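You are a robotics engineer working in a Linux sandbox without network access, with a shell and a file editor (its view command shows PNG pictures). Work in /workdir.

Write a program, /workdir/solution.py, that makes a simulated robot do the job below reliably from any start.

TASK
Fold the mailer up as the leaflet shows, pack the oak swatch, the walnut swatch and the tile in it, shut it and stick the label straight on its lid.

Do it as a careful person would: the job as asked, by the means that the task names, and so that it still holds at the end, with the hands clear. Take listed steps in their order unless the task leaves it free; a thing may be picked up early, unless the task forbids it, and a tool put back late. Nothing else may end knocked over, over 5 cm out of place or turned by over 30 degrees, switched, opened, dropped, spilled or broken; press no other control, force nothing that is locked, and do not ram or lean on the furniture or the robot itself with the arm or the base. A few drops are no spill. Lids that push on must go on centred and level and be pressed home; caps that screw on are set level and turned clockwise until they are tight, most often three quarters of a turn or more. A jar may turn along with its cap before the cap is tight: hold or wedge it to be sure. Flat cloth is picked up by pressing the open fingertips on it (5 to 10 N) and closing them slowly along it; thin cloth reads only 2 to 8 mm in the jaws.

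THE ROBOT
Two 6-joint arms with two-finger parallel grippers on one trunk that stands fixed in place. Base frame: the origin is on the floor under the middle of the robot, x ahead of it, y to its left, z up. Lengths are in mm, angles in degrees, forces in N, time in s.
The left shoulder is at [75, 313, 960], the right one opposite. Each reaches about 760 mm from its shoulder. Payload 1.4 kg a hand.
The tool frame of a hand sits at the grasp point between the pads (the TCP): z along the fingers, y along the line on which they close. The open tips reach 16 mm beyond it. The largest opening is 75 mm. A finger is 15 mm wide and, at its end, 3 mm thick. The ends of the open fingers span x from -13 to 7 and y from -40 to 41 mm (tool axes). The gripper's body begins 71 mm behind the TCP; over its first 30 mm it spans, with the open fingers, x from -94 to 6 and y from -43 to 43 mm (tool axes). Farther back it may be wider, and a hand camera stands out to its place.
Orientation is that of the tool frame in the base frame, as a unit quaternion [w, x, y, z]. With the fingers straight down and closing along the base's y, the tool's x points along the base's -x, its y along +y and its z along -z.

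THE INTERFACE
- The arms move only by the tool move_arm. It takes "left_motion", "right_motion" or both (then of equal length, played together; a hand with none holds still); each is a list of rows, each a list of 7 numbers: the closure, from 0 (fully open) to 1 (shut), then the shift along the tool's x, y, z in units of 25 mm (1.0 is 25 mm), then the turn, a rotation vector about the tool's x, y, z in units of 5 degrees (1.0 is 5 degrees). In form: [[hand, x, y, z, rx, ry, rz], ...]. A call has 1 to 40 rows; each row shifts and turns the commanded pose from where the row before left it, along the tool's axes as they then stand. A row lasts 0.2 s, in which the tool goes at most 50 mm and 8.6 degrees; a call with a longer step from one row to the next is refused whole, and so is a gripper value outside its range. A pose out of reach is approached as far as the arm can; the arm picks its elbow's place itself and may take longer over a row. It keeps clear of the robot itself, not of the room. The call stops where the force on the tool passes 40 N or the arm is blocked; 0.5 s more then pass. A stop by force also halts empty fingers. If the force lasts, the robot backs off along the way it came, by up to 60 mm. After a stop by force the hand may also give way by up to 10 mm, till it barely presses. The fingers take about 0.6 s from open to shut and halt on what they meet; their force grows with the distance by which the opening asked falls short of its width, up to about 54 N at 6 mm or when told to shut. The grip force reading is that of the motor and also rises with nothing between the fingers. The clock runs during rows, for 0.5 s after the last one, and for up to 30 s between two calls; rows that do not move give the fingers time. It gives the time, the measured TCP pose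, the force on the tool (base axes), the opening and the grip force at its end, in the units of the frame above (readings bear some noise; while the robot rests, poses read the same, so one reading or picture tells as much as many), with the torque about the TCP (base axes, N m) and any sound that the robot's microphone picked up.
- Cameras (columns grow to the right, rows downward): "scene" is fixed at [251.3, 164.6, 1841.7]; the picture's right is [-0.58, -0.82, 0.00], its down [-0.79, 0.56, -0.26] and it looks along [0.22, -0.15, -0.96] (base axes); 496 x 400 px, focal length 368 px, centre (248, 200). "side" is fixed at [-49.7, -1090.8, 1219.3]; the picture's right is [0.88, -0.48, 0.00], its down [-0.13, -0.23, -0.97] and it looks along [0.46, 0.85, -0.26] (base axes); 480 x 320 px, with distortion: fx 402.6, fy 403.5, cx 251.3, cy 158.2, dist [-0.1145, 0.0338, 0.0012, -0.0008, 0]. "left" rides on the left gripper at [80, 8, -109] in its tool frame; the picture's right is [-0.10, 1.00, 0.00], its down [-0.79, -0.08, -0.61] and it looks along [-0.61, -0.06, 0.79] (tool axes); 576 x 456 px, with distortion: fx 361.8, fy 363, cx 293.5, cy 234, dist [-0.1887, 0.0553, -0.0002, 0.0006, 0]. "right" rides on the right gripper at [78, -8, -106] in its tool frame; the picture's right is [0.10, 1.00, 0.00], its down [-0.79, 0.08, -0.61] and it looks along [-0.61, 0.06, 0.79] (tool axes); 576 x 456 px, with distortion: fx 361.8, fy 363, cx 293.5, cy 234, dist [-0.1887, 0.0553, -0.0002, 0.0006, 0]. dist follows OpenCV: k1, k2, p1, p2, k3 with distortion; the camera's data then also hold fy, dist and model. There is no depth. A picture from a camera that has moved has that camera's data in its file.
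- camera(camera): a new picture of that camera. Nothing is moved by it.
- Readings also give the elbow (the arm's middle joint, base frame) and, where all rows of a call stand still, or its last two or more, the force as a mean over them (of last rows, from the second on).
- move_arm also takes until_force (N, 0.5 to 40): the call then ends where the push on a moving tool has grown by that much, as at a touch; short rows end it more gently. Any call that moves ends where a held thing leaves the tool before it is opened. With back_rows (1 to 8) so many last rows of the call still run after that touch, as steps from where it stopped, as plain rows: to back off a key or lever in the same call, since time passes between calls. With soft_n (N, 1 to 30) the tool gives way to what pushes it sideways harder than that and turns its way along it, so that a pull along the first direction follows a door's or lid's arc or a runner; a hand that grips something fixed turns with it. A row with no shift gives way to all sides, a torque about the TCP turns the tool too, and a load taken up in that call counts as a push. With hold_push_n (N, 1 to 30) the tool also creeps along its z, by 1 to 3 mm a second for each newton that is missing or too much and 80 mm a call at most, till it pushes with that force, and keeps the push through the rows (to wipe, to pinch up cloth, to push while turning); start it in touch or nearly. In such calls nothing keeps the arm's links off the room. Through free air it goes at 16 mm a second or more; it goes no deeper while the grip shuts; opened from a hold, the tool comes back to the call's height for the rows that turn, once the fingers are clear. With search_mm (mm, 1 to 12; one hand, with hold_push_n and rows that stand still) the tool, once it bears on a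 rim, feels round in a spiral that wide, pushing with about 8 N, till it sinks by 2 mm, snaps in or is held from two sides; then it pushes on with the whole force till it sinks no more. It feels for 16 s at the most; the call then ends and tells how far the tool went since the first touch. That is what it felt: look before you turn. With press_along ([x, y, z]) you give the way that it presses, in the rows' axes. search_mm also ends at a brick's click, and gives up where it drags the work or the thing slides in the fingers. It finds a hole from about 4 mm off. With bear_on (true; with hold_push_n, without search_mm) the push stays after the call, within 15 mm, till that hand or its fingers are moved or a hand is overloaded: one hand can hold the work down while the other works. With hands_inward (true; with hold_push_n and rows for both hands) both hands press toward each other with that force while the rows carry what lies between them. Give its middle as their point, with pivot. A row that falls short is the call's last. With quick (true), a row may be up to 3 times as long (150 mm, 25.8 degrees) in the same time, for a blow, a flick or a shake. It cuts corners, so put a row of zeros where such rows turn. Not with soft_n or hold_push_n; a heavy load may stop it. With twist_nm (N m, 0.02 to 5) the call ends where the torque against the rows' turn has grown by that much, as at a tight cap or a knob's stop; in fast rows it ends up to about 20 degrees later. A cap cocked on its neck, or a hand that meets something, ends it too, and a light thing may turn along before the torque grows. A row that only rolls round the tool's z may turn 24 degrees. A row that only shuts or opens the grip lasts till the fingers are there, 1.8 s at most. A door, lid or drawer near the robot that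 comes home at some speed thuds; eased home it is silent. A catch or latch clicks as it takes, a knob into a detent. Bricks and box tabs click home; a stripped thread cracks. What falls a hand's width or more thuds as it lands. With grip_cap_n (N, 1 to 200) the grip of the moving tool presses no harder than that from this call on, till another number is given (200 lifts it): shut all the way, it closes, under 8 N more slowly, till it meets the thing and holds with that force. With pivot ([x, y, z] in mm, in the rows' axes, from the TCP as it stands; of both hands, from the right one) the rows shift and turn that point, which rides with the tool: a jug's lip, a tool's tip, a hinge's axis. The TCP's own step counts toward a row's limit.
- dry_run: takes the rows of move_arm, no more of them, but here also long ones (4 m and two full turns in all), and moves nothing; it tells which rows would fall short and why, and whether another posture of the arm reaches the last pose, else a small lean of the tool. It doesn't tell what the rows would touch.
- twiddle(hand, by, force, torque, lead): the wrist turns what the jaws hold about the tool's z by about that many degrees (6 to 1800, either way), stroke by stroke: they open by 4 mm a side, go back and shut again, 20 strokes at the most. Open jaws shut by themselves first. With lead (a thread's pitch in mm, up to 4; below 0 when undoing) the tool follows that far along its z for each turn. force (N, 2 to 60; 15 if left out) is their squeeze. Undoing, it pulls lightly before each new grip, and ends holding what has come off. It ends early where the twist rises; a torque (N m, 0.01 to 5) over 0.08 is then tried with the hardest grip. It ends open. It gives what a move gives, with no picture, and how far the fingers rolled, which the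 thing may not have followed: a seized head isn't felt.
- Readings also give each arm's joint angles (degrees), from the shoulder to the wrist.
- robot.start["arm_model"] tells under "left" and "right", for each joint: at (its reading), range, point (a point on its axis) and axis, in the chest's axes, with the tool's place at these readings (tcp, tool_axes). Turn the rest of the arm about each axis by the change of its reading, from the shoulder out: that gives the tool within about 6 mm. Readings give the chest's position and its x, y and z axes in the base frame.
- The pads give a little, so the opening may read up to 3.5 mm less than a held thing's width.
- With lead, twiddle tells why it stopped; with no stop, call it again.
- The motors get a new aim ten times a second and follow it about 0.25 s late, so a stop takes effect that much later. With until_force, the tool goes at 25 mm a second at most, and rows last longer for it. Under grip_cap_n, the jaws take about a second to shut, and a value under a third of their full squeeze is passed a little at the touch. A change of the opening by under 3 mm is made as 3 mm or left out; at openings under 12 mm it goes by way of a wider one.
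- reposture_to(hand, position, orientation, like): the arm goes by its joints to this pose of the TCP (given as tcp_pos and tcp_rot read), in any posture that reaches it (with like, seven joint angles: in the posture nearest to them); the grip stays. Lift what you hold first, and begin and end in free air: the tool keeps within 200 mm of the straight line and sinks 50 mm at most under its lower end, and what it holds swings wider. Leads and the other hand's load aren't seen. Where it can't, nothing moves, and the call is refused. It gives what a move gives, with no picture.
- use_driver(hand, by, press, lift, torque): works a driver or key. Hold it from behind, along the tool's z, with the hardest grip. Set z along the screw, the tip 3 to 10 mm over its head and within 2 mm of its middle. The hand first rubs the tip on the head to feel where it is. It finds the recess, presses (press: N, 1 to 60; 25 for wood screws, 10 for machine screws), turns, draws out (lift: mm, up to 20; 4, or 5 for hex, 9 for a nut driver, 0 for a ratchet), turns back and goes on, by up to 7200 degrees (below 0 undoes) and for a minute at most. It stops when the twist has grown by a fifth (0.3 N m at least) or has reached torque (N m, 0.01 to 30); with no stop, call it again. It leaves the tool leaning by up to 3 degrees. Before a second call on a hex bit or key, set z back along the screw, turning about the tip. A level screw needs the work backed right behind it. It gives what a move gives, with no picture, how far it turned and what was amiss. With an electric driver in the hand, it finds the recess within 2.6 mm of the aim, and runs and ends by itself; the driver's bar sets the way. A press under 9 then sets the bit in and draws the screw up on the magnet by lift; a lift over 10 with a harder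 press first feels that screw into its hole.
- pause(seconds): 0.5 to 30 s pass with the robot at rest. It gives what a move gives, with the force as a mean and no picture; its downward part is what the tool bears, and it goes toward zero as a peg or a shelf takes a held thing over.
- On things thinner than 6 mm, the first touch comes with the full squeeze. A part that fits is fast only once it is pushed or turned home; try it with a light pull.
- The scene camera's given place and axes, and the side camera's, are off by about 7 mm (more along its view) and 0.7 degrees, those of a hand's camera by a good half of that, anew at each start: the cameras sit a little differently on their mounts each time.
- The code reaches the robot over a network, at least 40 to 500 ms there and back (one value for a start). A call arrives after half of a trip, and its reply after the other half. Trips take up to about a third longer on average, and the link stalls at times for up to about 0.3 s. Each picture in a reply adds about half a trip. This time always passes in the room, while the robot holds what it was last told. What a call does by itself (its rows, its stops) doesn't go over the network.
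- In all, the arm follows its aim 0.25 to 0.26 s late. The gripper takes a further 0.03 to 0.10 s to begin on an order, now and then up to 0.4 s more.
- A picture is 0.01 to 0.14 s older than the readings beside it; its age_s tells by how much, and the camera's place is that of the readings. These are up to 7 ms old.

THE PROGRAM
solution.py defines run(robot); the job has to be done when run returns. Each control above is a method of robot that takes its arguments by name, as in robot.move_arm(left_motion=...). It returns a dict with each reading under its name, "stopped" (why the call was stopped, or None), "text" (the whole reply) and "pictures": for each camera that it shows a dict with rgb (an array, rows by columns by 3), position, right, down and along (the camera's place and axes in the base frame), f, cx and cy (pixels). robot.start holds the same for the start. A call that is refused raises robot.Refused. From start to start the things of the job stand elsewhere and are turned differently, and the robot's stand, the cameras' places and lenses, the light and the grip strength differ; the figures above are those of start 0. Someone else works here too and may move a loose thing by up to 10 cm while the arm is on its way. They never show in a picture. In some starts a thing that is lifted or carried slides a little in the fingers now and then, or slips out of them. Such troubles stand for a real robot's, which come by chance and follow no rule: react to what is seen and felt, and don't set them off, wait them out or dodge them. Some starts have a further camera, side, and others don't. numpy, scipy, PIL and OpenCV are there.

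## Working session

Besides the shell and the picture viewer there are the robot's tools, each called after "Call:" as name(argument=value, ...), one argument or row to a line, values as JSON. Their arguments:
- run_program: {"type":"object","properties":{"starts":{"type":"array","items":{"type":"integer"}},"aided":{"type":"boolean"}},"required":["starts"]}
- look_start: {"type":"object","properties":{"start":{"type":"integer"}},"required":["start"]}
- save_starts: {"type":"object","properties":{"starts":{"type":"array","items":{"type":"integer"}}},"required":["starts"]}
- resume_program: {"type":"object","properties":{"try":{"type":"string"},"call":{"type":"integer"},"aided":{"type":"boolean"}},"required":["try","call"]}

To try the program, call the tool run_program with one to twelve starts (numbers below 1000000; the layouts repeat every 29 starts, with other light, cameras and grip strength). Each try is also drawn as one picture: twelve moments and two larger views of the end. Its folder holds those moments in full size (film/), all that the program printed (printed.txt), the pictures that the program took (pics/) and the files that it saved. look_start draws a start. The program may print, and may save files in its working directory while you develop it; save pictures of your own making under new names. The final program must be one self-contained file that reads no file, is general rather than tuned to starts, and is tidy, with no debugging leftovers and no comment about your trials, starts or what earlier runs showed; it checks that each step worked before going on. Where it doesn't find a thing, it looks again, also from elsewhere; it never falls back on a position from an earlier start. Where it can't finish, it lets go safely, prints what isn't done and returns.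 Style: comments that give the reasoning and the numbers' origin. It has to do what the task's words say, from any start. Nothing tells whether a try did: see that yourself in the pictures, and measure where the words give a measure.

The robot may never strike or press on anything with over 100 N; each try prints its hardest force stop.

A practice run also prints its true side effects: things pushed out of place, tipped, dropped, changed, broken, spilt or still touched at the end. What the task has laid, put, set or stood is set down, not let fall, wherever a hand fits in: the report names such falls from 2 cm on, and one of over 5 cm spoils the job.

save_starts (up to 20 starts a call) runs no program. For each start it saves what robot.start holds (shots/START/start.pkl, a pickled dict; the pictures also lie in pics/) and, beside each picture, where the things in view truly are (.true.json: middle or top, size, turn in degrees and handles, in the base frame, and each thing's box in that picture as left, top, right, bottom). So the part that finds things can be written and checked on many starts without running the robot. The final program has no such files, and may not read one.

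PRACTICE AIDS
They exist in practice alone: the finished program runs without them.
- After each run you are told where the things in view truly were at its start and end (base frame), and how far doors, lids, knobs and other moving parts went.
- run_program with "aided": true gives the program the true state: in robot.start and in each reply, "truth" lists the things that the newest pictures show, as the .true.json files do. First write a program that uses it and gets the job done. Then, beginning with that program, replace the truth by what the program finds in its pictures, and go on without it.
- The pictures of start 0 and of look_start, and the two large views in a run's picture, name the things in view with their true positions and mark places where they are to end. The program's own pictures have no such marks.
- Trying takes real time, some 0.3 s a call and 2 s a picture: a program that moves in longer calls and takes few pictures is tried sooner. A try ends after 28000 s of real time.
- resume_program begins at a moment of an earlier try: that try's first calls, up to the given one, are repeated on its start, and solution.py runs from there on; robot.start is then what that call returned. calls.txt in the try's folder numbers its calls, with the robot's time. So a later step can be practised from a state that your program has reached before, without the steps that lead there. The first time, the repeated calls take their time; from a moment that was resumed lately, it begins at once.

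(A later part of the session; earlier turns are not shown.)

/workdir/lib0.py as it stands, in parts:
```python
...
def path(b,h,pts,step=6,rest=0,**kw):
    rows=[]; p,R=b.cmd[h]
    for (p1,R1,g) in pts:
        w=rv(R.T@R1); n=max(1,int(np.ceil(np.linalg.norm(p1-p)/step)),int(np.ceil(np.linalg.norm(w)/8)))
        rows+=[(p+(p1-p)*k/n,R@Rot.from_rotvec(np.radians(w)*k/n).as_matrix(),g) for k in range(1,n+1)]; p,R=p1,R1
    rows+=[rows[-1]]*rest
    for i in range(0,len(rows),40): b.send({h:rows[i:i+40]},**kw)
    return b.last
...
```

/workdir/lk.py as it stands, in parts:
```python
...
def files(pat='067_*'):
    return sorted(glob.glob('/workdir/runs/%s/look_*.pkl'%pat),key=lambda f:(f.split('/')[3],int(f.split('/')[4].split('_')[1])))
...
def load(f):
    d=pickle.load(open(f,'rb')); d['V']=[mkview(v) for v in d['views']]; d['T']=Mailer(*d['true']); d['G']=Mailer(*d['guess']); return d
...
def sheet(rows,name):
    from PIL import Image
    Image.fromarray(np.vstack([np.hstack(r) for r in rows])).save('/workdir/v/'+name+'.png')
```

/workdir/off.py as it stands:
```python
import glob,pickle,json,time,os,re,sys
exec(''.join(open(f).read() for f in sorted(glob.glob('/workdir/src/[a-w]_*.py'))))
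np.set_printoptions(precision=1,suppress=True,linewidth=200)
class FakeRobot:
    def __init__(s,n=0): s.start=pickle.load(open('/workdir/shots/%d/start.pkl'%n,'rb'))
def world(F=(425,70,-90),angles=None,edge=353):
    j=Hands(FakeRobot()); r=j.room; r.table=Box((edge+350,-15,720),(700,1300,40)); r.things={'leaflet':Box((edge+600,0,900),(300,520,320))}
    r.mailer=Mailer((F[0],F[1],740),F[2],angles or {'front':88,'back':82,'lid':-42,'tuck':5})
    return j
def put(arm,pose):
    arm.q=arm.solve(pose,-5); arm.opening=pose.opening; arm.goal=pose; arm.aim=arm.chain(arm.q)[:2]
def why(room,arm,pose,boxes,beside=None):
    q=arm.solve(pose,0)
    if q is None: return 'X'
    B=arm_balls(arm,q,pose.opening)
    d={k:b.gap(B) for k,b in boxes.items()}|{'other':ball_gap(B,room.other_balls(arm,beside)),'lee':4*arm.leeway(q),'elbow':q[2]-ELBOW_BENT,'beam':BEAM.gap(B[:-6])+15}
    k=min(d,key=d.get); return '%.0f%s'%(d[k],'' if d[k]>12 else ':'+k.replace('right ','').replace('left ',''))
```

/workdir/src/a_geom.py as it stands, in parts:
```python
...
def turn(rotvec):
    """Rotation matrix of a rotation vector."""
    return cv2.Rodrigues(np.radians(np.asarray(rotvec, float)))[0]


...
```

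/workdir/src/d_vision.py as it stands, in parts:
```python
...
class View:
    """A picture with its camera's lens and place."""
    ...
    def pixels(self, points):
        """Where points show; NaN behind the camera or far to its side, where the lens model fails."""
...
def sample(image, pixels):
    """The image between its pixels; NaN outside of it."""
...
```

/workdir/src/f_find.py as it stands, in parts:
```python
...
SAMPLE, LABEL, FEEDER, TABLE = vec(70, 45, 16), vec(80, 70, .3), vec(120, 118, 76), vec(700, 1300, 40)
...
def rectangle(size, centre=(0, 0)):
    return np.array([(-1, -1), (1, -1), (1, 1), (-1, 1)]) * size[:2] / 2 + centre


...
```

```bash
cd /workdir && cat src/f_find.py src/h_move.py
```

```text
# ---------------------------------------------------------------- finding things

SAMPLES = ("oak swatch", "walnut swatch", "tile")
SAMPLE, LABEL, FEEDER, TABLE = vec(70, 45, 16), vec(80, 70, .3), vec(120, 118, 76), vec(700, 1300, 40)
FEEDER_BEHIND = 48      # its middle from the label's, toward the label's top line
TABLE_TOP = 740.0       # to begin with; the hand cameras measure it


def ramp(x, zero, one):
    return np.clip((x - zero) / (one - zero), 0, 1)


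def rectangle(size, centre=(0, 0)):
    return np.array([(-1, -1), (1, -1), (1, 1), (-1, 1)]) * size[:2] / 2 + centre


class Ground:
    """A picture laid out on a level plane, with its colours taken relative to the bare table's."""

    def __init__(self, view, centre, half, cell):
        x, y = (middle + np.arange(-reach, reach + cell / 2, cell) for middle, reach in zip(centre, half))
        self.points = np.stack([*np.meshgrid(x, y, indexing="ij"), np.full((len(x), len(y)), centre[2])], -1)
        self.view, self.cell, self.pixels = view, cell, view.pixels(self.points)
        self.warm = sample(view.masked(view.warmth), self.pixels) - view.table_warmth
        self.bright = sample(view.masked(view.grey), self.pixels) / view.table_grey

    def bare(self, table, mailer, things):
        """The cells in which the camera should see the table and nothing else that is known."""
        eye, points = self.view.eye, self.points
        rays = (points - eye) / (eye[2] - points[..., 2:])
        taken = mailer.hit(eye, rays.reshape(-1, 3))[0].reshape(points.shape[:2]) >= 0
        for box in things.values():
            for z in np.linspace(-.9, .9, 5) * box.half[2] + box.centre[2]:
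                taken |= box.distance(eye + rays * (eye[2] - z)) < 0
        taken = cv2.dilate(taken.astype(np.uint8), np.ones((int(4 / self.cell) * 2 + 1,) * 2)) > 0
        return ~taken & (np.abs(points - table.centre) < table.half - 4)[..., :2].all(-1)

    def template(self, outlines, yaw):
        reach = int(max(np.linalg.norm(outline, axis=1).max() for outline in outlines) / self.cell) + 8
        mask = np.zeros((2 * reach + 1,) * 2, np.uint8)
        for outline in outlines:
            cells = outline @ turn(Z * yaw)[1::-1, :2].T / self.cell + reach
            cv2.fillPoly(mask, [np.round(cells * 16).astype(np.int32)], 1, shift=4)
        return mask

    def match(self, likeness, outlines, yaws, around=4):
        """Where the shape is most like the thing, and the cells around it least: score (1 at best), place, yaw."""
        signed, best = np.nan_to_num(likeness - .5).astype(np.float32), (-np.inf, None, None)
        for yaw in yaws:
            inside = self.template(outlines, yaw)
            ring = cv2.dilate(inside, cv2.getStructuringElement(cv2.MORPH_ELLIPSE, (2 * around + 1,) * 2)) - inside
            kernel = (inside / inside.sum() - ring / ring.sum()).astype(np.float32)
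            score = cv2.filter2D(signed, -1, kernel, borderType=cv2.BORDER_CONSTANT)
            if score.max() > best[0]:
                best = float(score.max()), self.points[np.unravel_index(score.argmax(), score.shape)], float(yaw)
        return best


def take_table_colour(view, z):
    """The table fills most of the ground before the robot, and is the bluest broad thing on it."""
    x, y = np.meshgrid(np.arange(370, 680, 6.), np.arange(-560, 560, 6.))
    pixels = view.pixels(np.stack([x, y, np.full_like(x, z)], -1))
    warmth, grey = sample(view.masked(view.warmth), pixels), sample(view.masked(view.grey), pixels)
    lit = grey > .6 * np.nanpercentile(np.r_[grey.ravel(), 0], 75)
    if lit.sum() < 30:
        warmth, grey, lit = view.warmth, view.grey, ~view.hidden
    bare = lit & (warmth < np.percentile(warmth[lit], 10) + .06)
    view.table_warmth, view.table_grey = np.median(warmth[bare]), np.median(grey[bare])


def whole_table(view, z, cell):
    return Ground(view, vec(560, 0, z), (460, 800), cell)


def find_table(view, z):
    """It stands square to the robot."""
    ground = whole_table(view, z, 4)
    bare = ramp(ground.warm, .06, .02) * ramp(ground.bright, .5, .7)
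    score, place, _ = ground.match(bare, [rectangle(TABLE)], [0], 7)
    return Box(place - Z * TABLE[2] / 2, TABLE) if score > .15 else None


def find_blank(view, z):
    ground = whole_table(view, z, 5)
    outlines = [np.array(panel[3]) for panel in PANELS.values()]
    score, place, yaw = ground.match(ramp(ground.warm, .08, .18), outlines, range(0, 360, 3), 6)
    return Mailer(place, yaw) if score > .55 else None


def find_leaflet(view, table, mailer):
    """The broad patch of paper on the table. It leans back, so its foot is the patch's near edge."""
    ground = whole_table(view, mailer.origin[2], 4)
    paper = (ground.warm > .045) & ground.bare(table, mailer, {})
    paper = cv2.morphologyEx(paper.astype(np.uint8), cv2.MORPH_OPEN, np.ones((17, 17)))
    count, labels, stats, _ = cv2.connectedComponentsWithStats(paper)
    if count < 2:
        return None
    patch = labels == 1 + stats[1:, cv2.CC_STAT_AREA].argmax()
    columns = np.flatnonzero(patch.any(0))
    near = ground.points[patch.argmax(0)[columns], columns]
    axes = turn(-Z * np.degrees(np.arctan(siegelslopes(near[:, 0], near[:, 1])[0])))
    foot, own = np.median(near @ axes[:, 0]), ground.points[patch] @ axes
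    across = own[own[:, 0] < foot + 50, 1]
    # It is 430 mm wide: what is not seen of that may be at either end.
    return Box(axes @ (foot + 120, (across.min() + across.max()) / 2, mailer.origin[2] + 160),
               (250, max(np.ptp(across), 860 - np.ptp(across)) + 16, 320), axes)


def sample_likeness(warm, bright, name):
    """How much each place looks like that sample's top. The woods carry a white sticker."""
    white = ramp(bright, 1.1, 1.35) * ramp(warm, .22, .14)
    oak = ramp(warm, .12, .22) * ramp(bright, .62, .8)
    walnut = ramp(warm, .09, .17) * ramp(bright, .8, .66) * ramp(bright, .24, .34)
    if name == "tile":
        return np.maximum(white, .5 * ramp(warm, .04, .07) * ramp(warm, .22, .14) * ramp(bright, .4, .6))
    return np.maximum(oak if name == "oak swatch" else walnut, .45 * white)


def find_sample(ground, name, free):
    """free marks the cells where it may lie."""
    likeness = np.where(free, sample_likeness(ground.warm, ground.bright, name), 0)
    score, place, yaw = ground.match(likeness, [rectangle(SAMPLE)], range(0, 180, 5), int(10 / ground.cell))
    return Box(place - Z * SAMPLE[2] / 2, SAMPLE, turn(Z * yaw)), score


def find_label(ground):
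    """White, with the bar code at its foot and the dark feeder behind its head."""
    white = cv2.morphologyEx(np.nan_to_num(ramp(ground.bright, 1.15, 1.4) * ramp(ground.warm, .16, .1)),
                             cv2.MORPH_CLOSE, np.ones((int(12 / ground.cell),) * 2))
    score, place, yaw = ground.match(white, [rectangle(LABEL)], range(0, 180, 3), int(10 / ground.cell))

    def dark(box, behind, size):
        part = Box(box.centre + behind * box.axes[:, 1], (*size, 2), box.axes).distance(ground.points) < 0
        return -np.nan_to_num(ground.bright[part], nan=1).sum() / max(part.sum(), 1)

    turned = [Box(place, LABEL, turn(Z * (yaw + quarter))) for quarter in range(0, 360, 90)]
    return max(turned, key=lambda box: dark(box, 70, (90, 50)) + 2 * dark(box, -17, (50, 14))), score


def fit_top(view, image, box, reaches):
    """Shift and turn a box till its top's rim lies where the image falls; None if much of it is not seen."""
    corners = rectangle(2 * box.half)
    own = np.array([(*(a + (b - a) * t), box.half[2]) for a, b in zip(corners, np.roll(corners, -1, 0))
                    for t in np.linspace(.1, .9, 12)])
    along = np.repeat([X, Y, -X, -Y], 12, 0)

    def moved(x):
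        return Box(box.centre + (x[0], x[1], 0), 2 * box.half, turn(Z * x[2]) @ box.axes)

    def rim(x, offset=0):
        return view.pixels(moved(x).centre + (own + offset) @ moved(x).axes.T)

    change = np.zeros(3)
    for reach in reaches:
        pixels = rim(change)
        normals = (rim(change, along) - pixels)[:, ::-1] * (1, -1)
        normals *= np.sign(((rim(change, np.cross(along, Z)) - pixels) * normals).sum(1, keepdims=True))
        normals /= np.linalg.norm(normals, axis=1, keepdims=True)
        offsets, falls = find_steps(image, pixels, normals, reach)
        good = np.nan_to_num(falls) > .3
        if np.sum(good.reshape(4, -1).sum(1) >= 4) < 3:
            return None
        found = pixels + offsets[:, None] * normals
        change = least_squares(lambda x: np.nan_to_num(((rim(x) - found) * normals).sum(1)[good]), change,
                               loss="cauchy", f_scale=reach / 4).x
    return moved(change)

# ---------------------------------------------------------------- making room

STROKE = vec(100, 100, 32)          # the most that one stroke shifts and turns the blank
GRIP_SPOTS = np.array([(u, v, CARD) for u in range(-210, 211, 30) for v in range(-90, 271, 30)
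                       if PANEL_MAP[v + 116:v + 145, u + 226:u + 255].min() >= 0])


def strokes_between(a, b):
    return max(norm((b.origin - a.origin)[:2]) / STROKE[0], abs(b.yaw - a.yaw) / STROKE[2])


def stations(route, per_stroke=4):
    """Places of the mailer along a route."""
    places = []
    for a, b in zip(route, route[1:]):
        count = int(np.ceil(per_stroke * strokes_between(a, b))) + 1
        places += [a.toward(b, (i + 1) / count) for i in range(count)]
    return places


def footprint(places):
    return np.vstack([place.origin + RIM_PLACE[::3] @ place.axes.T + Z * 8 for place in places])


class Mover(Looker):
    """Sets samples aside and slides the flat blank to where both hands can work on it."""

    def route(self, goal):
        """The shortest way for the blank that keeps it on the table and off the feeder and the leaflet."""
        room, start = self.room, self.mailer
        fixed = [box for name, box in room.things.items() if name not in SAMPLES]

        def clearance(places):
            rim = footprint(places)
            # The blank's weight centres 45 mm behind the middle of its floor.
            return min([box.distance(rim).min() for box in fixed]
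                       + [place.point(0, 45)[0] - room.edge - 20 for place in places])

        short = wrap(goal.yaw - start.yaw)
        routes = []
        for swivel in (short, short - 360 * np.sign(short))[:1 + (abs(short) > 130)]:
            end = Mailer(goal.origin, start.yaw + swivel, start.angles)
            routes += [[start, end]]
            routes += [[start, Mailer((x, y, goal.origin[2]), start.yaw + share * swivel), end]
                       for x in np.linspace(max(room.edge + 50, 340), min(room.edge + 200, 520), 5)
                       for y in range(-70, 180, 40) for share in (0, .25, .5, .75, 1)]
        routes.sort(key=lambda route: sum(map(strokes_between, route, route[1:])) + .2 * len(route))
        enough, best = min(25, clearance([start]) - 1, clearance([goal]) - 1), (-np.inf, None)
        for route in routes:
            best = max(best, (clearance(stations(route)), route), key=lambda each: each[0])
            if best[0] >= enough:
                break
        return best[1]

    def pressing(self, arm, spot, places):
        """Poses of shut fingers that ride on a spot of the blank through those places."""
        points = [place.point(*spot) for place in places]
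        R = tool(arm.outward(np.mean(points, 0))[0] * .7, max(reaching(arm, p) for p in points))
        return [bearing_on(p, R, -Z) for p in points]

    def grip_spots(self, places):
        """Where both hands can press on the blank all through a stroke, well apart; None if nowhere."""
        paths = np.array([place.origin + GRIP_SPOTS @ place.axes.T for place in places])
        usable = (paths[..., 0] > max(self.room.edge + 25, 300)).all(0)
        far = [np.linalg.norm((paths - arm.shoulder)[..., :2], axis=-1).max(0) for arm in self.body.arms]
        fit = [np.where(usable & (r < 590), -.4 * np.maximum(r - 450, 0)
                        - np.maximum(360 - paths[..., 0].min(0), 0), -np.inf) for r in far]
        apart = (paths[:, :, None, 1] - paths[:, None, :, 1]).min(0)
        score = np.where(apart > 140, fit[0][:, None] + fit[1] - np.abs(apart - 250) / 2, -np.inf)
        for flat in np.argsort(-score, axis=None)[:25]:
            i, j = np.unravel_index(flat, score.shape)
            if not np.isfinite(score[i, j]):
                break
            poses = {arm: self.pressing(arm, GRIP_SPOTS[k], places) for arm, k in zip(self.body.arms, (i, j))}
            boxes = self.room.things | {"table": self.room.table}
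            if all(self.room.margin(arm, [pose, pose.but(Z * 40), self.dragging(pose, poses[arm])], ("table",),
                                    other, boxes) > 12
                   for arm in poses for pose, other in zip(poses[arm], poses[self.body.other(arm)])):
                return poses
        return None

    @staticmethod
    def dragging(pose, path):
        way = path[-1].p - path[0].p
        return pose.but(push=(PRESS - 3) * (FRICTION * way / max(norm(way), 8) - Z))

    def slide_once(self, goal):
        """One stroke along the route: pressing fingertips grip the card a little better than the table does."""
        start, after = self.route(goal)[:2]
        whole = 1 / max(strokes_between(start, after), 1)
        for share in (whole, whole * .6, whole * .3):
            poses = self.grip_spots([start.toward(after, share * t) for t in (0, .5, 1)])
            if poses:
                break
        else:
            raise Trouble("the hands find no hold on the blank")
        self.press({arm: path[0] for arm, path in poses.items()}, PRESS - 3)
        self.body.move_both({arm: [self.dragging(pose, path) for pose in path] for arm, path in poses.items()},
                            step=12, rest=1)
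        self.body.settle(*poses, within=5, rounds=2, only=(X, Y), most=15)
        self.lift_off(*poses)
        self.room.mailer = start.toward(after, share)

    def sample_grasp(self, name, tidy=False):
        """The best grasp across the sample's width, or None. One that is not tidy may be askew or off centre."""
        box, arm, found = self.room.things[name], self.left, []
        out, _ = arm.outward(box.centre)
        along = out + wrap(box.yaw - out, 180)
        for heading in (along, along - 180 * np.sign(along - out)):
            for skew in (0,) if tidy else (0, 12, 24, 34):
                for tilt in (25, 31, 37) if tidy else (25, 31, 37, 43, 15, 5):
                    for back in (0,) if tidy else (0, 12, 22):
                        cost = skew + back + abs(tilt - 25) / 2 + abs(heading - out) / 10
                        place = box.centre - back * turn(Z * heading)[:, 0] - Z * (SAMPLE[2] / 2 - 3.5)
                        R = tool(heading - skew * np.sign(heading - out), tilt)
                        found.append((cost, Pose(place + Z * TIP_HALF * sin(tilt), R, 72 if skew else 66)))
        for _, pose in sorted(found, key=lambda each: each[0]):
            if self.room.margin(arm, [pose, pose.but(Z * 28)], (name, "table") + tuple(NAMES)) > 4:
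                return pose
        return None

    def draw_nearer(self, name):
        """Hook the fingertips behind a sample that can't be gripped where it lies, and draw it toward the shoulder."""
        box, arm = self.room.things[name], self.left
        out, far = arm.outward(box.centre)
        way = turn(Z * out)[:, 0]
        behind = box.centre + way * (np.abs(way @ box.axes) @ box.half + 18) - Z * 3
        for tilt in (30, 38, 46, 54):
            hook = bearing_on(behind, tool(out, tilt), -Z, 24)
            if far > 450 and self.room.margin(arm, [hook, hook.but(Z * 25)], (name, "table")) > 3:
                self.approach(arm, hook, Z * 25, within=2)
                self.move(arm, hook.but(-way * 85), hook.but(-way * 70 + Z * 30), step=10)
                self.room.things[name] = Box(box.centre - way * 70, SAMPLE, box.axes)
                return
        raise Trouble("the %s is out of reach" % name)

    def take_sample(self, name, pose):
        arm = self.left
        self.approach(arm, pose, Z * 28, within=1.5)
        self.move(arm, pose.but(opening=25), rest=4, grip_cap_n=10)
        self.move(arm, pose.but(opening=0), rest=1, grip_cap_n=200)
        if not SAMPLE[1] - 6 < arm.opening < 66:
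            self.move(arm, pose.but(), pose.but(Z * 28), step=15)
            raise Trouble("the fingers missed the " + name)

    def set_down(self, pose, opening, push=3):
        """Lower what the left hand holds until the ground bears it, and let go."""
        arm = self.left
        self.move(arm, pose.but(Z * 22, 0), step=15, rest=1)
        self.body.settle(arm)
        self.move(arm, pose.but(Z * 4, 0), pose.but(opening=0, push=-Z * push), step=6, rest=1)
        if (arm.at().p - pose.p)[2] > 5:
            # Caught on a neighbour's edge: sideways it slips off that, and shoves the neighbour aside.
            self.move(arm, *[pose.but(pose.R[:, 1] * aside, 0, -Z * 3) for aside in (10, -10, 0)], step=4, rest=1)
        self.move(arm, arm.goal.but(), arm.goal.but(opening=opening), rest=2)

    def parking_place(self, name, busy):
        """The nearest free spot at which the left hand can take the sample up again with ease."""
        room, arm, box = self.room, self.left, self.room.things[name]
        others = [room.things[other].centre for other in SAMPLES if other != name and other in room.things]
        spots = np.array([(x, y, box.centre[2]) for x in np.arange(max(room.edge + 60, 350), 620, 15)
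                          for y in np.arange(250, room.table.centre[1] + room.table.half[1] - 60, 15)])
        spots = spots[np.linalg.norm((spots - arm.shoulder)[:, :2], axis=1) < 570]
        clear = np.linalg.norm(spots[:, None] - busy, axis=2).min(1)
        free = clear > 62
        for other in others:
            free &= np.linalg.norm(spots - other, axis=1) > 90
        cost = np.linalg.norm(spots - box.centre, axis=1) + 4 * np.maximum(100 - clear, 0)
        return spots[free][np.argsort(cost[free])]

    def park(self, name, busy):
        """Carry a sample aside, low over the table, and leave it pointing away from the shoulder."""
        room, arm, box = self.room, self.left, self.room.things[name]
        grasp = self.sample_grasp(name)
        if grasp is None:
            return self.draw_nearer(name)
        heading = bearing(grasp.R[:, 1]) - 90
        boxes = {key: each for key, each in room.obstacles().items() if key != name}
        for spot in self.parking_place(name, busy)[:60]:
            swivel = wrap(arm.outward(spot)[0] - heading)
            way = [grasp.swung(box.centre, Z * swivel * t).but((spot - box.centre) * t + Z * 28, 0)
                   for t in np.linspace(0, 1, 5)]
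            end = way[-1].but(-Z * 28, 60)
            if min(room.margin(arm, way[1:], boxes=boxes) + 4, room.margin(arm, [end], ("table",), boxes=boxes)) > 6:
                break
        else:
            raise Trouble("there is no room to set the %s aside" % name)
        self.take_sample(name, grasp)
        self.move(arm, *way, step=20)
        self.set_down(end, 60)
        self.move(arm, end.but(Z * 28), step=15)
        room.things[name] = Box(spot, SAMPLE, turn(Z * (box.yaw + swivel)))
```

```bash
cd /workdir && cat src/j_pack.py src/l_label.py; sleep 60; cat /tmp/bash_jobs.1000/9f4a5d73bcf1/stdout /tmp/bash_jobs.1000/9f4a5d73bcf1/stderr
```

```text
# ---------------------------------------------------------------- packing

# The samples lie side by side, clear of the wings and the tuck flap. The hand is too broad to set one
# down beside a wall, so the two light ones are set down nearer the middle and nudged outward.
PACKED_V = 5.0
PACKED_U = {"oak swatch": -51.0, "walnut swatch": 51.0, "tile": 0.0}
SET_DOWN_U = 18.0


class Packer(Folder):
    def pack(self, name):
        arm, box, mailer = self.left, self.room.things[name], self.mailer
        grasp = self.sample_grasp(name, tidy=True)
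        self.take_sample(name, grasp)
        held = arm.at()
        del self.room.things[name]
        side = np.sign(PACKED_U[name])
        swivel = wrap(mailer.yaw + 180 - bearing(grasp.R[:, 1]))
        spot = mailer.point(side * SET_DOWN_U, PACKED_V, CARD + SAMPLE[2] / 2)
        down = grasp.swung(box.centre, Z * swivel).but(spot - box.centre + Z * (held.p - grasp.p)[2], 0)
        self.move(arm, grasp.but(Z * 40, 0))
        self.approach(arm, down.but(Z * 85), Z * 15, within=2)
        # Between its neighbours there is room for the very tips only: they stay 6 mm higher.
        self.set_down(down.but(Z * 6 * (not side)), 48, 3 * abs(side))
        self.move(arm, down.but(Z * 26, 48), step=12)
        if side:
            self.nudge(side, abs(PACKED_U[name]))
        self.move(arm, arm.goal.but(Z * 85), step=20)
        self.packed.add(name)

    def nudge(self, side, to):
        """Push a sample outward with the back of the shut fingers, which is broad enough to keep it square."""
        def pusher(u, w):
            return self.mailer.pose((side * (u - SAMPLE[1] / 2 - 5), 0, w), -side * 4, 22)

        self.move(self.left, pusher(SET_DOWN_U + 10, 30), pusher(SET_DOWN_U - 7, 30), pusher(SET_DOWN_U - 7, 9), step=12,
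                  rest=1)
        self.body.settle(self.left, within=1.5)
        self.move(self.left, pusher(to - 3, 9), step=5, rest=1)
        self.move(self.left, pusher(to, 9), rest=1)
        self.body.settle(self.left, within=1)
        self.move(self.left, pusher(to - 15, 12), step=8)

    def gather(self):
        """The fingers that set the tile down spread the swatches to where the wings will come down."""
        arm = self.left
        for side in (-1, 1):
            def tips(u, w):
                """Leaning by the fingers' taper, the tips get right into the corner; there they are 6 mm thick."""
                R = tool(self.mailer.yaw + 90, 26, -28 * side)
                return bearing_on(self.mailer.point(side * u, PACKED_V, w), R, -Z)

            self.approach(arm, tips(76, 30), Z * 60, within=1.5)
            self.move(arm, tips(82, 24), rest=1)
            self.body.settle(arm, rounds=1)
            self.move(arm, tips(82, 9), step=4, rest=1)
            self.move(arm, tips(72, 9), step=4, rest=1)
            self.body.settle(arm, rounds=3)
            self.move(arm, tips(73, 30), tips(60, 95), step=15)
        self.gathered = True

# ---------------------------------------------------------------- the label

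PEEL_EDGE = -11.5       # where the label leaves the feeder, from its middle; 24 mm stand out
CORNER = vec(31, 11)    # the fingertips hold it this far beside its middle, and this far from that line
LID_TOP, LABEL_U = 65.0, 20.0


class LabelGrip:
    """Jaws above and below a near corner of the label (end 1: the right one).

    The camera is on their right (side 1) or left, and skew turns them in their own plane."""

    def __init__(self, end, side, skew):
        self.end, self.side, self.skew = end, side, skew

    def holding(self, label, slope, opening=0.0):
        """The label lies flat but for that corner, which is bent up by the slope."""
        place = vec(self.end * CORNER[0], PEEL_EDGE - CORNER[1] * cos(slope), CORNER[1] * sin(slope))
        return Pose(label.centre + label.axes @ place,
                    tool(label.yaw + 90 + 90 * self.side, self.skew, self.side * (slope - 90)), opening)

    def taking(self, label, slope):
        """Before the label, with the lower fingertip under it, gripping it, peeling it, and clear of the feeder."""
        grip, axes = self.holding(label, slope), label.axes * (self.end, 1, 1)
        lower = label.centre + axes @ (CORNER[0], PEEL_EDGE - CORNER[1] - 2, -7)
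        under = Pose(lower + 15 * grip.R[:, 1] * np.sign(grip.R[2, 1]), grip.R, 30)
        peeled = grip.swung(label.centre + axes @ (24, 0, 0), -14 * self.end * axes[:, 1])
        return [under.but(axes @ (0, -30, 0)), under, grip, peeled,
                peeled.but(axes @ (-12, 0, 40)), peeled.but(axes @ (-20, 0, 85))]

    def laying(self, label, slope):
        """The label slopes straight out of the jaws, so its far edge touches first; then it is let down flat."""
        edge, R = label.centre + label.axes @ (0, LABEL[1] / 2, 0), self.holding(label, slope).R

        def hanging(angle):
            hinge = edge + (LABEL[1] / 2 - PEEL_EDGE) * label.axes @ (0, -cos(angle), sin(angle))
            return Pose(self.holding(label, slope).p + hinge - label.centre - PEEL_EDGE * label.axes[:, 1], R)

        return [hanging(slope).but(Z * 45)] + [hanging(angle) for angle in np.linspace(slope + 6, 0, 6)]


class Labeller(Shutter):
    """The leaflet's step 8."""

    def label_place(self):
        """As in the leaflet: a little to the right of the lid's middle, to be read from the front."""
        return Box(self.mailer.point(LABEL_U, 5, LID_TOP), LABEL, self.mailer.axes)

    def laying_slope(self, grip):
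        """The flattest slope at which the hand can lay the label, or None."""
        return next((slope for slope in (22, 28, 35, 42, 50)
                     if self.room.margin(self.right, grip.laying(self.label_place(), slope), ("lid",)) > 3), None)

    def take_label(self, label):
        """Peel the label off by a corner. Pulled by the middle or straight out, it takes the feeder along."""
        arm, best = self.right, (0, None, None)
        options = product(((-1, -15), (-1, -30), (-1, -38), (1, 0), (1, 15)), (25, 33, 42, 52, 62))
        for (side, skew), slope in sorted(options, key=lambda each: abs(each[0][1] + 15) + abs(each[1] - 33)):
            grip = LabelGrip(1, side, skew)
            margin = self.room.margin(arm, grip.taking(label, slope), ("feeder",))
            if margin > best[0] and self.laying_slope(grip):
                best = margin, grip, slope
            if best[0] > 14:
                break
        _, grip, slope = best
        if not grip:
            raise Trouble("the label is out of reach")
        before, under, held, *away = grip.taking(label, slope)
        self.approach(arm, before, label.axes @ (0, -10, 25))
        self.move(arm, under, step=8, rest=1)
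        self.body.settle(arm, within=1.5)
        self.move(arm, under.toward(held, .5), held, step=3, rest=2)
        self.move(arm, *[pose.but(push=Z * 1.5) for pose in away], step=4, rest=1)
        return grip

    def lay_label(self, grip):
        """Lay the label down, pin it with the left hand and draw the right one out from under its corner."""
        arm, place = self.right, self.label_place()
        over, *down = grip.laying(place, self.laying_slope(grip))
        self.approach(arm, over, Z * 30)
        self.move(arm, down[0], step=8, rest=1)
        self.body.settle(arm, within=1)
        self.move(arm, *down[1:], step=3, rest=1)
        self.press({self.left: bearing_on(self.mailer.point(LABEL_U - 18, 8, LID_TOP), tool(self.mailer.yaw - 20, 42), -Z)}, 8)
        up = arm.goal.R[:, 1] * np.sign(arm.goal.R[2, 1])
        free = arm.goal.but(up * 7, 14)
        self.move(arm, free, rest=1)
        self.move(arm, free.but(place.axes @ (0, -30, 3)), free.but(place.axes @ (20, -45, 30)), step=6)
        self.lift_off(self.left)

    def dab(self, u, v):
        return bearing_on(self.mailer.point(LABEL_U + u, v, LID_TOP), tool(self.mailer.yaw + 45, 24), -Z)

    def smooth_label(self):
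        """Press it on all over, from the middle outward. Rubbing would push the light box about."""
        arm = self.left
        self.approach(arm, self.dab(0, 0).but(Z * 8))
        for u in (0, 16, 32, -16, -32):
            for v in (0, 24, -24):
                pose = self.dab(u, v)
                self.move(arm, pose.but(Z * 10), pose, pose.but(push=-Z * 10), step=8, rest=2)
                self.move(arm, pose, pose.but(Z * 10), step=8)
        self.lift_off(arm)

    def stick_label(self):
        grip = self.take_label(self.label)
        self.lay_label(grip)
        self.go_home(self.right)
        self.smooth_label()
        self.labelled = True
117:        if lid < TUCKED:
```

```bash
cd /workdir && sleep 45; cat /tmp/bash_jobs.1000/9f4a5d73bcf1/stdout /tmp/bash_jobs.1000/9f4a5d73bcf1/stderr; ps aux | grep ev.py | head -5; ls runs/067_start7/*.pkl | grep -v state | xargs -n1 basename | tr '\n' ' '
```

```text
117:        if lid < TUCKED:
065_0/596_roll_side [-0.4  0.8  0.3] 0.94 Lt28+7
065_1/418_roll_side [-0.6  2.7 -0.7] 0.93 Lt35-8 Li61+8
065_1/462_roll_side [ 0.6  2.1 -0.2] 0.92 Lt20-25 Li57+24
065_19/329_fold_back [ 1.1 -1.  -1. ] 0.78 tuck14-28 Rw0-10 Lw0-11
065_19/357_fold_back [ 0.8  0.5 -0.3] 0.83 tuck14-19 Rw0-8 Lw0-9
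065_19/409_fold_back [ 1.7 -0.6 -0.5] 0.78 tuck14-26 Rw0-10 Lw0-12
065_4/312_fold_back [-0.3 -1.   0.1] 0.91 tuck10-8
065_4/464_roll_side [-0.   1.4 -0.2] 0.95 tuck10-9
065_4/511_roll_side [ 0.1  0.7 -0.6] 0.94 tuck10-18 Rw-0-7
065_4/553_roll_side [-0.8 -0.  -0.9] 0.92 Lt30+9 Li74-8
065_4/595_roll_side [-0.4 -0.3 -0.6] 0.95 Lt30+10 Li74-9
065_4/639_roll_side [-0.5  0.2 -0.6] 0.93 Lt30+8 Li74-7
60 pose mean [ 0.4  0.3 -0.2] sd [0.8 0.9 0.4] share [0.78, 0.8, 0.92] t 8.3
F -1.3~1.7 B +0.7~1.4 lid -0.6~2.2 tuck -0.8~14.4 RFe +0.3~1.0 RBe +0.8~1.5 Ro +1.0~1.0 LFe +0.3~3.5 LBe +0.5~1.2 Lo -0.6~1.7 Lt +4.9~9.5 Li -3.5~8.6

real	11m17.288s
user	19m43.455s
sys	0m1.969s
agent    11795  0.0  0.0   4320  2620 ?        S    07:08   0:00 grep ev.py
look_060_start.pkl look_082_park.pkl look_102_park.pkl look_125_park.pkl look_139_slide_once.pkl look_153_slide_once.pkl look_168_slide_once.pkl look_183_slide_once.pkl look_200_start_flap.pkl look_234_fold_front.pkl look_253_start_flap.pkl look_282_fold_back.pkl look_306_carry.pkl look_347_fold_ears.pkl look_386_fold_ears.pkl look_438_roll_side.pkl look_488_roll_side.pkl look_528_pack.pkl look_572_pack.pkl look_601_pack.pkl look_626_raise_lid.pkl look_655_fold_wing.pkl look_687_fold_wing.pkl look_717_fold_tuck.pkl look_743_shut_lid.pkl look_768_shut_lid.pkl look_797_carry.pkl look_822_shut_lid.pkl look_891_stick_label.pkl pre_065.pkl pre_085.pkl pre_105.pkl pre_491.pkl pre_532.pkl pre_575.pkl 
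```

```bash
cd /workdir && cat > q1.py <<'E'
from lk import *
rows=[]
F=sorted(glob.glob('runs/06[57]_*/pre_*.pkl')); print(len(F))
ims=[]
for f in F[::3][:8]:
    d=pickle.load(open(f,'rb')); V=View(d['data']); V.eye,V.axes=d['eye'],d['axes']; im=V.rgb.copy()
    for (c,y),col in ((d['true'],(0,255,0)),(d['guess'],(255,0,0))):
        P=V.pixels(c+np.c_[rectangle(SAMPLE),np.full(4,8)]@turn(Z*y).T)
        if np.isfinite(P).all(): cv2.polylines(im,[np.round(P).astype(np.int32)],True,col,1)
    ims.append(cv2.resize(im,(360,285),interpolation=cv2.INTER_AREA))
sheet([ims[:4],ims[4:]],'q1')
d=load('runs/067_start7/look_601_pack.pkl'); e=load('runs/067_start19/'+[os.path.basename(f) for f in files('067_start19') if 'pack' in f][-1])
def inbox(V,M,size=(280,200)):
    u,v=np.meshgrid(np.linspace(-105,105,size[0]),np.linspace(75,-75,size[1])); P=V.pixels(M.origin+np.stack([u,v,np.full_like(u,18.6)],-1)@M.axes.T)
    return np.nan_to_num(sample(V.rgb.astype(np.float32),P)).astype(np.uint8)
sheet([[inbox(V,x['T']) for V in x['V']] for x in (d,e)],'q2')
E
python3 q1.py
```

```text
34
```

View /workdir/v/q1.png

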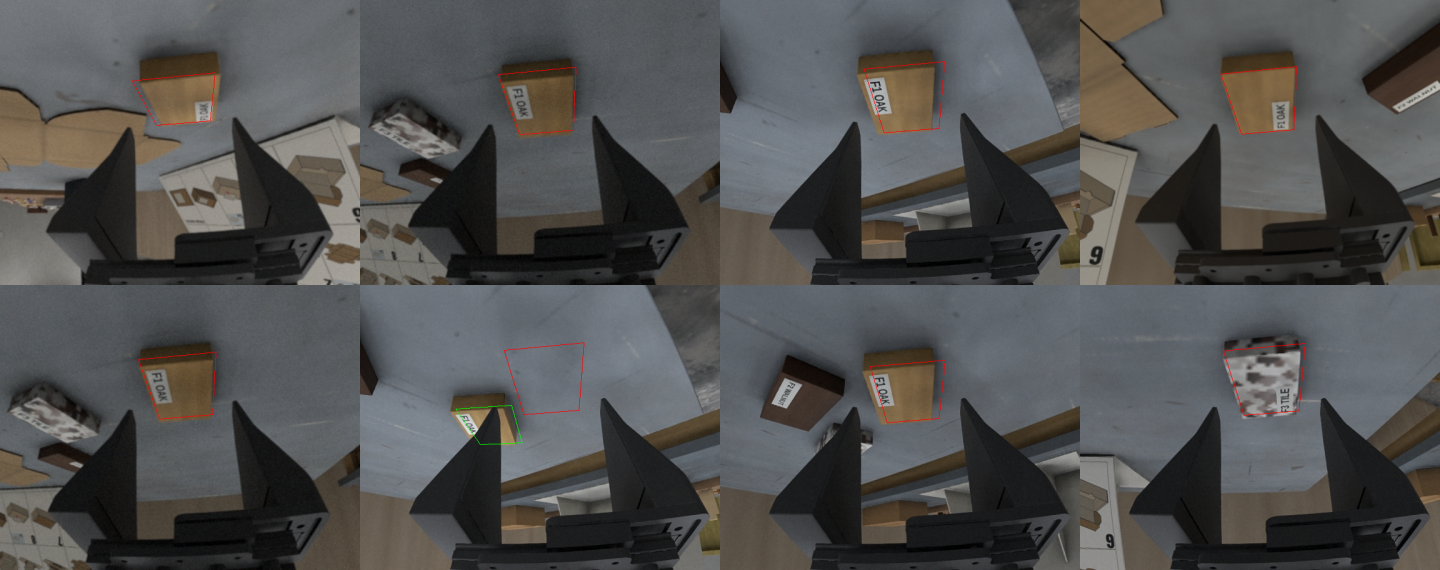

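View /workdir/v/q2.png

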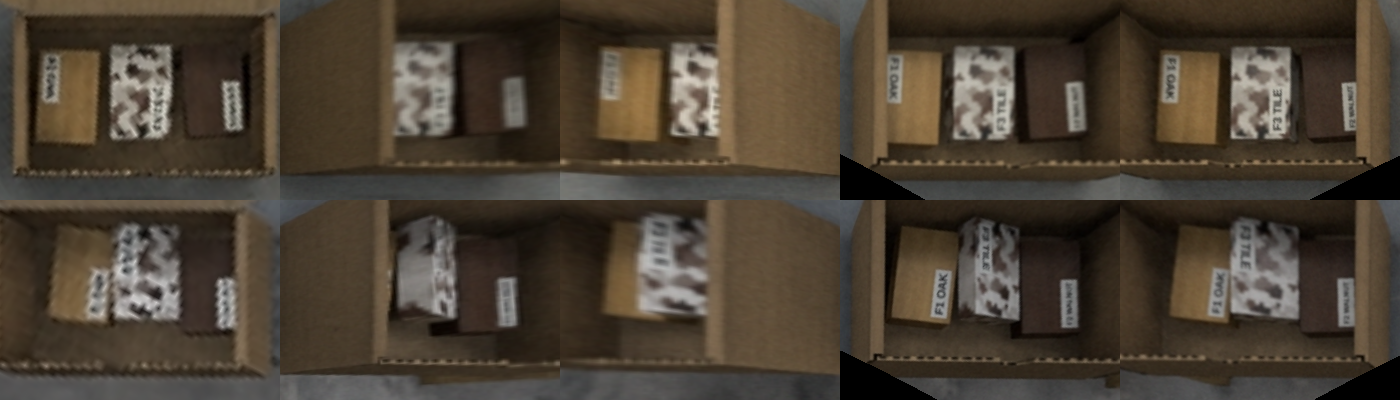

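```bash
cd /workdir && sed -n '/^class Pose/,/^class Arm/p' src/b_arm.py | grep -E "def |class |\"\"\"" ; sed -n '/^class Body/,$p' src/b_arm.py; sed -n '/^class Room/,$p' src/e_shape.py
```

```text
class Pose:
    """A place for the fingertips, with the jaws' opening and the push and moment they are to exert there."""
    def __init__(self, p, R, opening=0.0, push=(0, 0, 0), moment=(0, 0, 0)):
    def but(self, shift=(0, 0, 0), opening=None, push=(0, 0, 0), moment=(0, 0, 0)):
    def back(self, distance, opening=None):
    def swung(self, centre, turned):
        """This pose turned about a point by a rotation vector."""
    def toward(self, other, t):
class Arm:
class Body:
    """Both arms: turns poses of the fingertips into rows and keeps track of the readings."""

    def __init__(self, robot):
        self.robot, self.heard = robot, ""
        self.left, self.right = self.arms = Arm("left"), Arm("right")
        self.read(robot.start)
        for arm in self.arms:
            self.anchor(arm)

    def other(self, arm):
        return self.right if arm is self.left else self.left

    def read(self, reply):
        self.reply = reply
        self.heard += str(reply.get("heard") or "")
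        for arm in self.arms:
            arm.read_pose = np.array(reply[arm.name + "_tcp_pos"]), from_quaternion(reply[arm.name + "_tcp_rot"])
            arm.q = np.delete(reply[arm.name + "_joint angles"], 2)
            arm.opening = reply[arm.name + "_opening"]

    @staticmethod
    def anchor(arm):
        """Rows count from the last commanded pose; after a stop that is where the hand stands."""
        opening, arm.goal = arm.goal.opening if arm.goal else arm.opening, None
        arm.aim, arm.goal, arm.trim = arm.read_pose, arm.at().but(opening=opening), np.zeros(6)

    def send(self, tracks, **options):
        motions = {}
        for arm, track in tracks.items():
            rows = motions[arm.name + "_motion"] = []
            for q, opening in track:
                (p0, R0), (p1, R1) = arm.aim, arm.chain(q)[:2]
                closure = float(np.clip(1 - opening / FULL_OPENING, 0, 1))
                rows.append([closure, *(R0.T @ (p1 - p0) / 25).tolist(), *(rotvec(R0.T @ R1) / 5).tolist()])
                arm.aim = p1, R1
        self.read(self.robot.move_arm(**motions, **options))

    def play(self, tracks, rest=0, patience=2, **options):
        """Send each arm through its list of (joint aims, opening). True if it got to the end."""
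        tracks = same_length(tracks, rest)
        for first in range(0, max(map(len, tracks.values())), 40):
            self.send({arm: track[first:first + 40] for arm, track in tracks.items()}, **options)
            why = self.reply["stopped"] or ""
            row = re.search(r"row (\d+)", why)
            if row and patience and "blocked" not in why:
                return self.carry_on(tracks, first + max(int(row[1]) - 2, 0), patience - 1)
            short = [arm for arm in tracks if any(arm.name in key and "out of reach" in key for key in self.reply)]
            if why or short:
                for arm in self.arms if why else short:
                    self.anchor(arm)
                return False
        return True

    def carry_on(self, tracks, row, patience):
        """A brief knock, or card sliding out between the fingers, ends a call and makes both arms let up."""
        ahead, catching_up = {}, {}
        for arm in self.arms:
            ahead[arm] = tracks[arm][row:] if arm in tracks else [(arm.joints(*arm.aim), arm.goal.opening)]
            (aim, opening), arm.aim = ahead[arm][0], arm.read_pose
            catching_up[arm] = [(q, opening) for q in self.between(arm, arm.q, aim, 15)]
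        return self.play({arm: track + ahead[arm] for arm, track in same_length(catching_up).items()}, 0, patience)

    def track(self, arm, poses, step):
        """Joint aims along straight lines through the poses, at most step mm a row."""
        track, here = [], arm.goal
        q = arm.joints(*arm.aim)
        for goal in poses:
            count = int(np.ceil(max(1, norm(goal.p - here.p) / step, norm(rotvec(here.R.T @ goal.R)) / 7,
                                    norm(goal.push - here.push) / 5)))
            for i in range(1, count + 1):
                pose = here.toward(goal, i / count)
                aim = arm.solve(pose, spare=0)
                if aim is None:
                    raise Trouble("the %s hand can't reach %s" % (arm.name, np.round(pose.p)))
                aim = aim + arm.yielding(aim, pose) + arm.trim
                track += [(a, pose.opening) for a in self.between(arm, q, aim)]
                q = aim
            here = goal
        arm.goal = here
        return track

    @staticmethod
    def between(arm, q0, q1, step=45, angle=8):
        """Joint aims from q0 to q1, close enough for the limits of a row (50 mm, 8.6 degrees)."""
        count = 1
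        while True:
            aims = [q0 + (q1 - q0) * i / count for i in range(count + 1)]
            poses = [arm.chain(q)[:2] for q in aims]
            worst = max(max(norm(b[0] - a[0]) / step, norm(rotvec(a[1].T @ b[1])) / angle)
                        for a, b in zip(poses, poses[1:]))
            if worst <= 1:
                return aims[1:]
            count = max(count + 1, int(np.ceil(count * worst)))

    def move(self, arm, *poses, step=25, rest=0, **options):
        """Straight lines through the poses."""
        return self.play({arm: self.track(arm, poses, step)}, rest, **options)

    def move_both(self, goals, step=25, rest=0):
        """Straight lines for each arm, in step with each other."""
        tracks = {arm: self.track(arm, poses, step) for arm, poses in goals.items()}
        count = max(map(len, tracks.values()))
        return self.play({arm: [track[i * len(track) // count] for i in range(count)]
                          for arm, track in tracks.items()}, rest)

    def swing(self, arm, *poses, rest=0):
        """Through free air by the joints, which can't run into a joint's limit on the way."""
        q, track = arm.joints(*arm.aim), []
        for pose in poses:
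            aim = arm.solve(pose, spare=0)
            if aim is None:
                raise Trouble("the %s hand can't reach %s" % (arm.name, np.round(pose.p)))
            track += [(a, pose.opening) for a in self.between(arm, q, aim)]
            q = aim
        arm.goal, arm.trim = poses[-1], np.zeros(6)
        return self.play({arm: track}, rest)

    def pause(self, seconds):
        self.read(self.robot.pause(seconds=seconds))

    def settle(self, *arms, within=1.2, rounds=4, only=np.eye(3), most=25):
        """Aim beyond the goal by what friction and load keep the tips short of it; returns what is left.

        Tips that bear on something are only corrected along the given directions."""
        def miss(arm):
            return np.transpose(only) @ (only @ (arm.goal.p - arm.at().p))

        for _ in range(rounds):
            short = {arm: miss(arm) for arm in arms if norm(miss(arm)) > within}
            for arm, way in short.items():
                here = arm.at()
                wanted = arm.solve(Pose(here.p + way * min(1, most / norm(way)), arm.goal.R), spare=-3)
                now = arm.solve(here, spare=-3)
                if wanted is not None and now is not None:
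                    trim = arm.trim + wanted - now
                    # At some 4 mm a newton, 35 mm keep the push on whatever blocks the tips under 10 N.
                    arm.trim = trim * min(1, 35 / max(norm(arm.chain(now + trim)[0] - arm.chain(now)[0]), 1))
            if not short or not self.move_both({arm: [arm.goal] for arm in short}, rest=1):
                break
        return max(norm(miss(arm)) for arm in arms)
class Room:
    """What the hands have to keep clear of, and ways round it."""

    def __init__(self, body):
        self.body = body
        self.table = None       # a Box
        self.things = {}        # name: Box of the feeder, the leaflet and the samples
        self.mailer = None

    @property
    def top(self):
        return self.table.centre[2] + self.table.half[2]

    @property
    def edge(self):
        return self.table.centre[0] - self.table.half[0]

    def obstacles(self, mailer=None):
        mailer = mailer or self.mailer
        return {"table": self.table} | self.things | (sheets(mailer) if mailer else {})

    def other_balls(self, arm, pose=None):
        """The other arm as it stands, or as it would at the pose."""
        other = self.body.other(arm)
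        q = other.solve(pose, spare=-3) if pose else other.q
        return arm_balls(other, q, (pose or other).opening)

    @staticmethod
    def clearance(arm, q, opening, boxes, other, touching=()):
        """The arm's least distance from anything; its fingers may touch what touching names."""
        balls = arm_balls(arm, q, opening)
        gaps = [BEAM.gap(balls[:-6]) + 15, ball_gap(balls, other) - 5]
        gaps += [box.gap(balls[len(FINGER_BALLS) * (name in touching):]) for name, box in boxes.items()]
        return min(gaps)

    def margin(self, arm, poses, touching=(), beside=None, boxes=None):
        """The least clearance over the poses; a degree of a joint's leeway counts as 4 mm."""
        boxes = self.obstacles() if boxes is None else boxes
        other, least = self.other_balls(arm, beside), np.inf
        for pose in poses:
            q = arm.solve(pose, spare=0)
            if q is None:
                return -np.inf
            aim = q + arm.yielding(q, pose)
            least = min(least, 4 * arm.leeway(q), 4 * arm.leeway(aim), min(q[2], aim[2]) - ELBOW_BENT,
                        self.clearance(arm, q, pose.opening, boxes, other, touching))
            if pose.push.any():
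                least = min(least, self.clearance(arm, aim, pose.opening, {}, other))
        return least

    def way_clearance(self, arm, poses, boxes, other, enough):
        """The least clearance on a swing through the poses, leaving out its very ends."""
        q, way = arm.q, []
        for pose in poses:
            aim = arm.solve(pose, spare=1 if pose is poses[-1] else 5)
            if aim is None:
                return -np.inf
            way += [(a, pose.opening) for a in self.body.between(arm, q, aim, step=22, angle=10)]
            q = aim
        least = np.inf
        for q, opening in way[:-1]:
            least = min(least, self.clearance(arm, q, max(opening, arm.opening), boxes, other))
            if least < enough:
                break
        return least

    def travel(self, arm, pose, least=3, ample=22):
        """Swing through free air to the pose, by the first way that is well clear or else the clearest."""
        boxes, other, here = self.obstacles(), self.other_balls(arm), arm.at().but(opening=arm.goal.opening)

        def raised(end, height):
            """Above that end of the way; drawn in toward the shoulder where it would be out of reach."""
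            inward = unit((arm.shoulder - end.p) * (1, 1, 0))
            for drawn in (0, 20, 40, 70):
                over = end.but(Z * max(height - end.p[2], 0) + inward * drawn)
                q = arm.solve(over, spare=5)
                if q is not None and q[2] > ELBOW_BENT:
                    break
            return over

        ways = [[pose]] + [[raised(here, height), raised(pose, height), pose]
                           for height in self.top + vec(70, 120, 170, 230)]
        for leaving in (raised(here, self.top + 120), raised(here, self.top + 200), here.but(Y * 100 * arm.side),
                        here.back(60)):
            ways += [[leaving, *between, raised(pose, self.top + height), pose] for height in (120, 200)
                     for between in ([], [arm.home().but(opening=pose.opening)])]
        # By the joints the tips go along an arc; more stations keep them near the straight lines.
        ways += [[a.toward(b, t).but(opening=pose.opening) for a, b in zip([here] + way, way) for t in (.3, .6, 1)]
                 for way in ways]
        least = min(least, self.clearance(arm, arm.q, arm.opening, boxes, other) - 2)
        best, chosen = least, None
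        for way in ways:
            clearance = self.way_clearance(arm, way, boxes, other, best)
            if clearance > best + 2 * bool(chosen):
                best, chosen = clearance, way
            if best >= ample:
                break
        if not chosen:
            raise Trouble("no free way for the %s hand" % arm.name)
        if not self.body.swing(arm, *chosen, rest=1):
            raise Trouble("the %s hand met something on its way" % arm.name)


def bearing_on(point, R, way, opening=0.0, force=0.0):
    """The pose in which the fingertips' foremost corner along that way is at the point and pushes."""
    corners = finger_points(opening)[FINGER_BALLS[:, 2] == TIP[2]] @ R.T
    ahead = corners @ way
    corner = corners[ahead > ahead.max() - .3].mean(0)
    return Pose(point - corner, R, opening, force * way, np.cross(corner, force * way))
```

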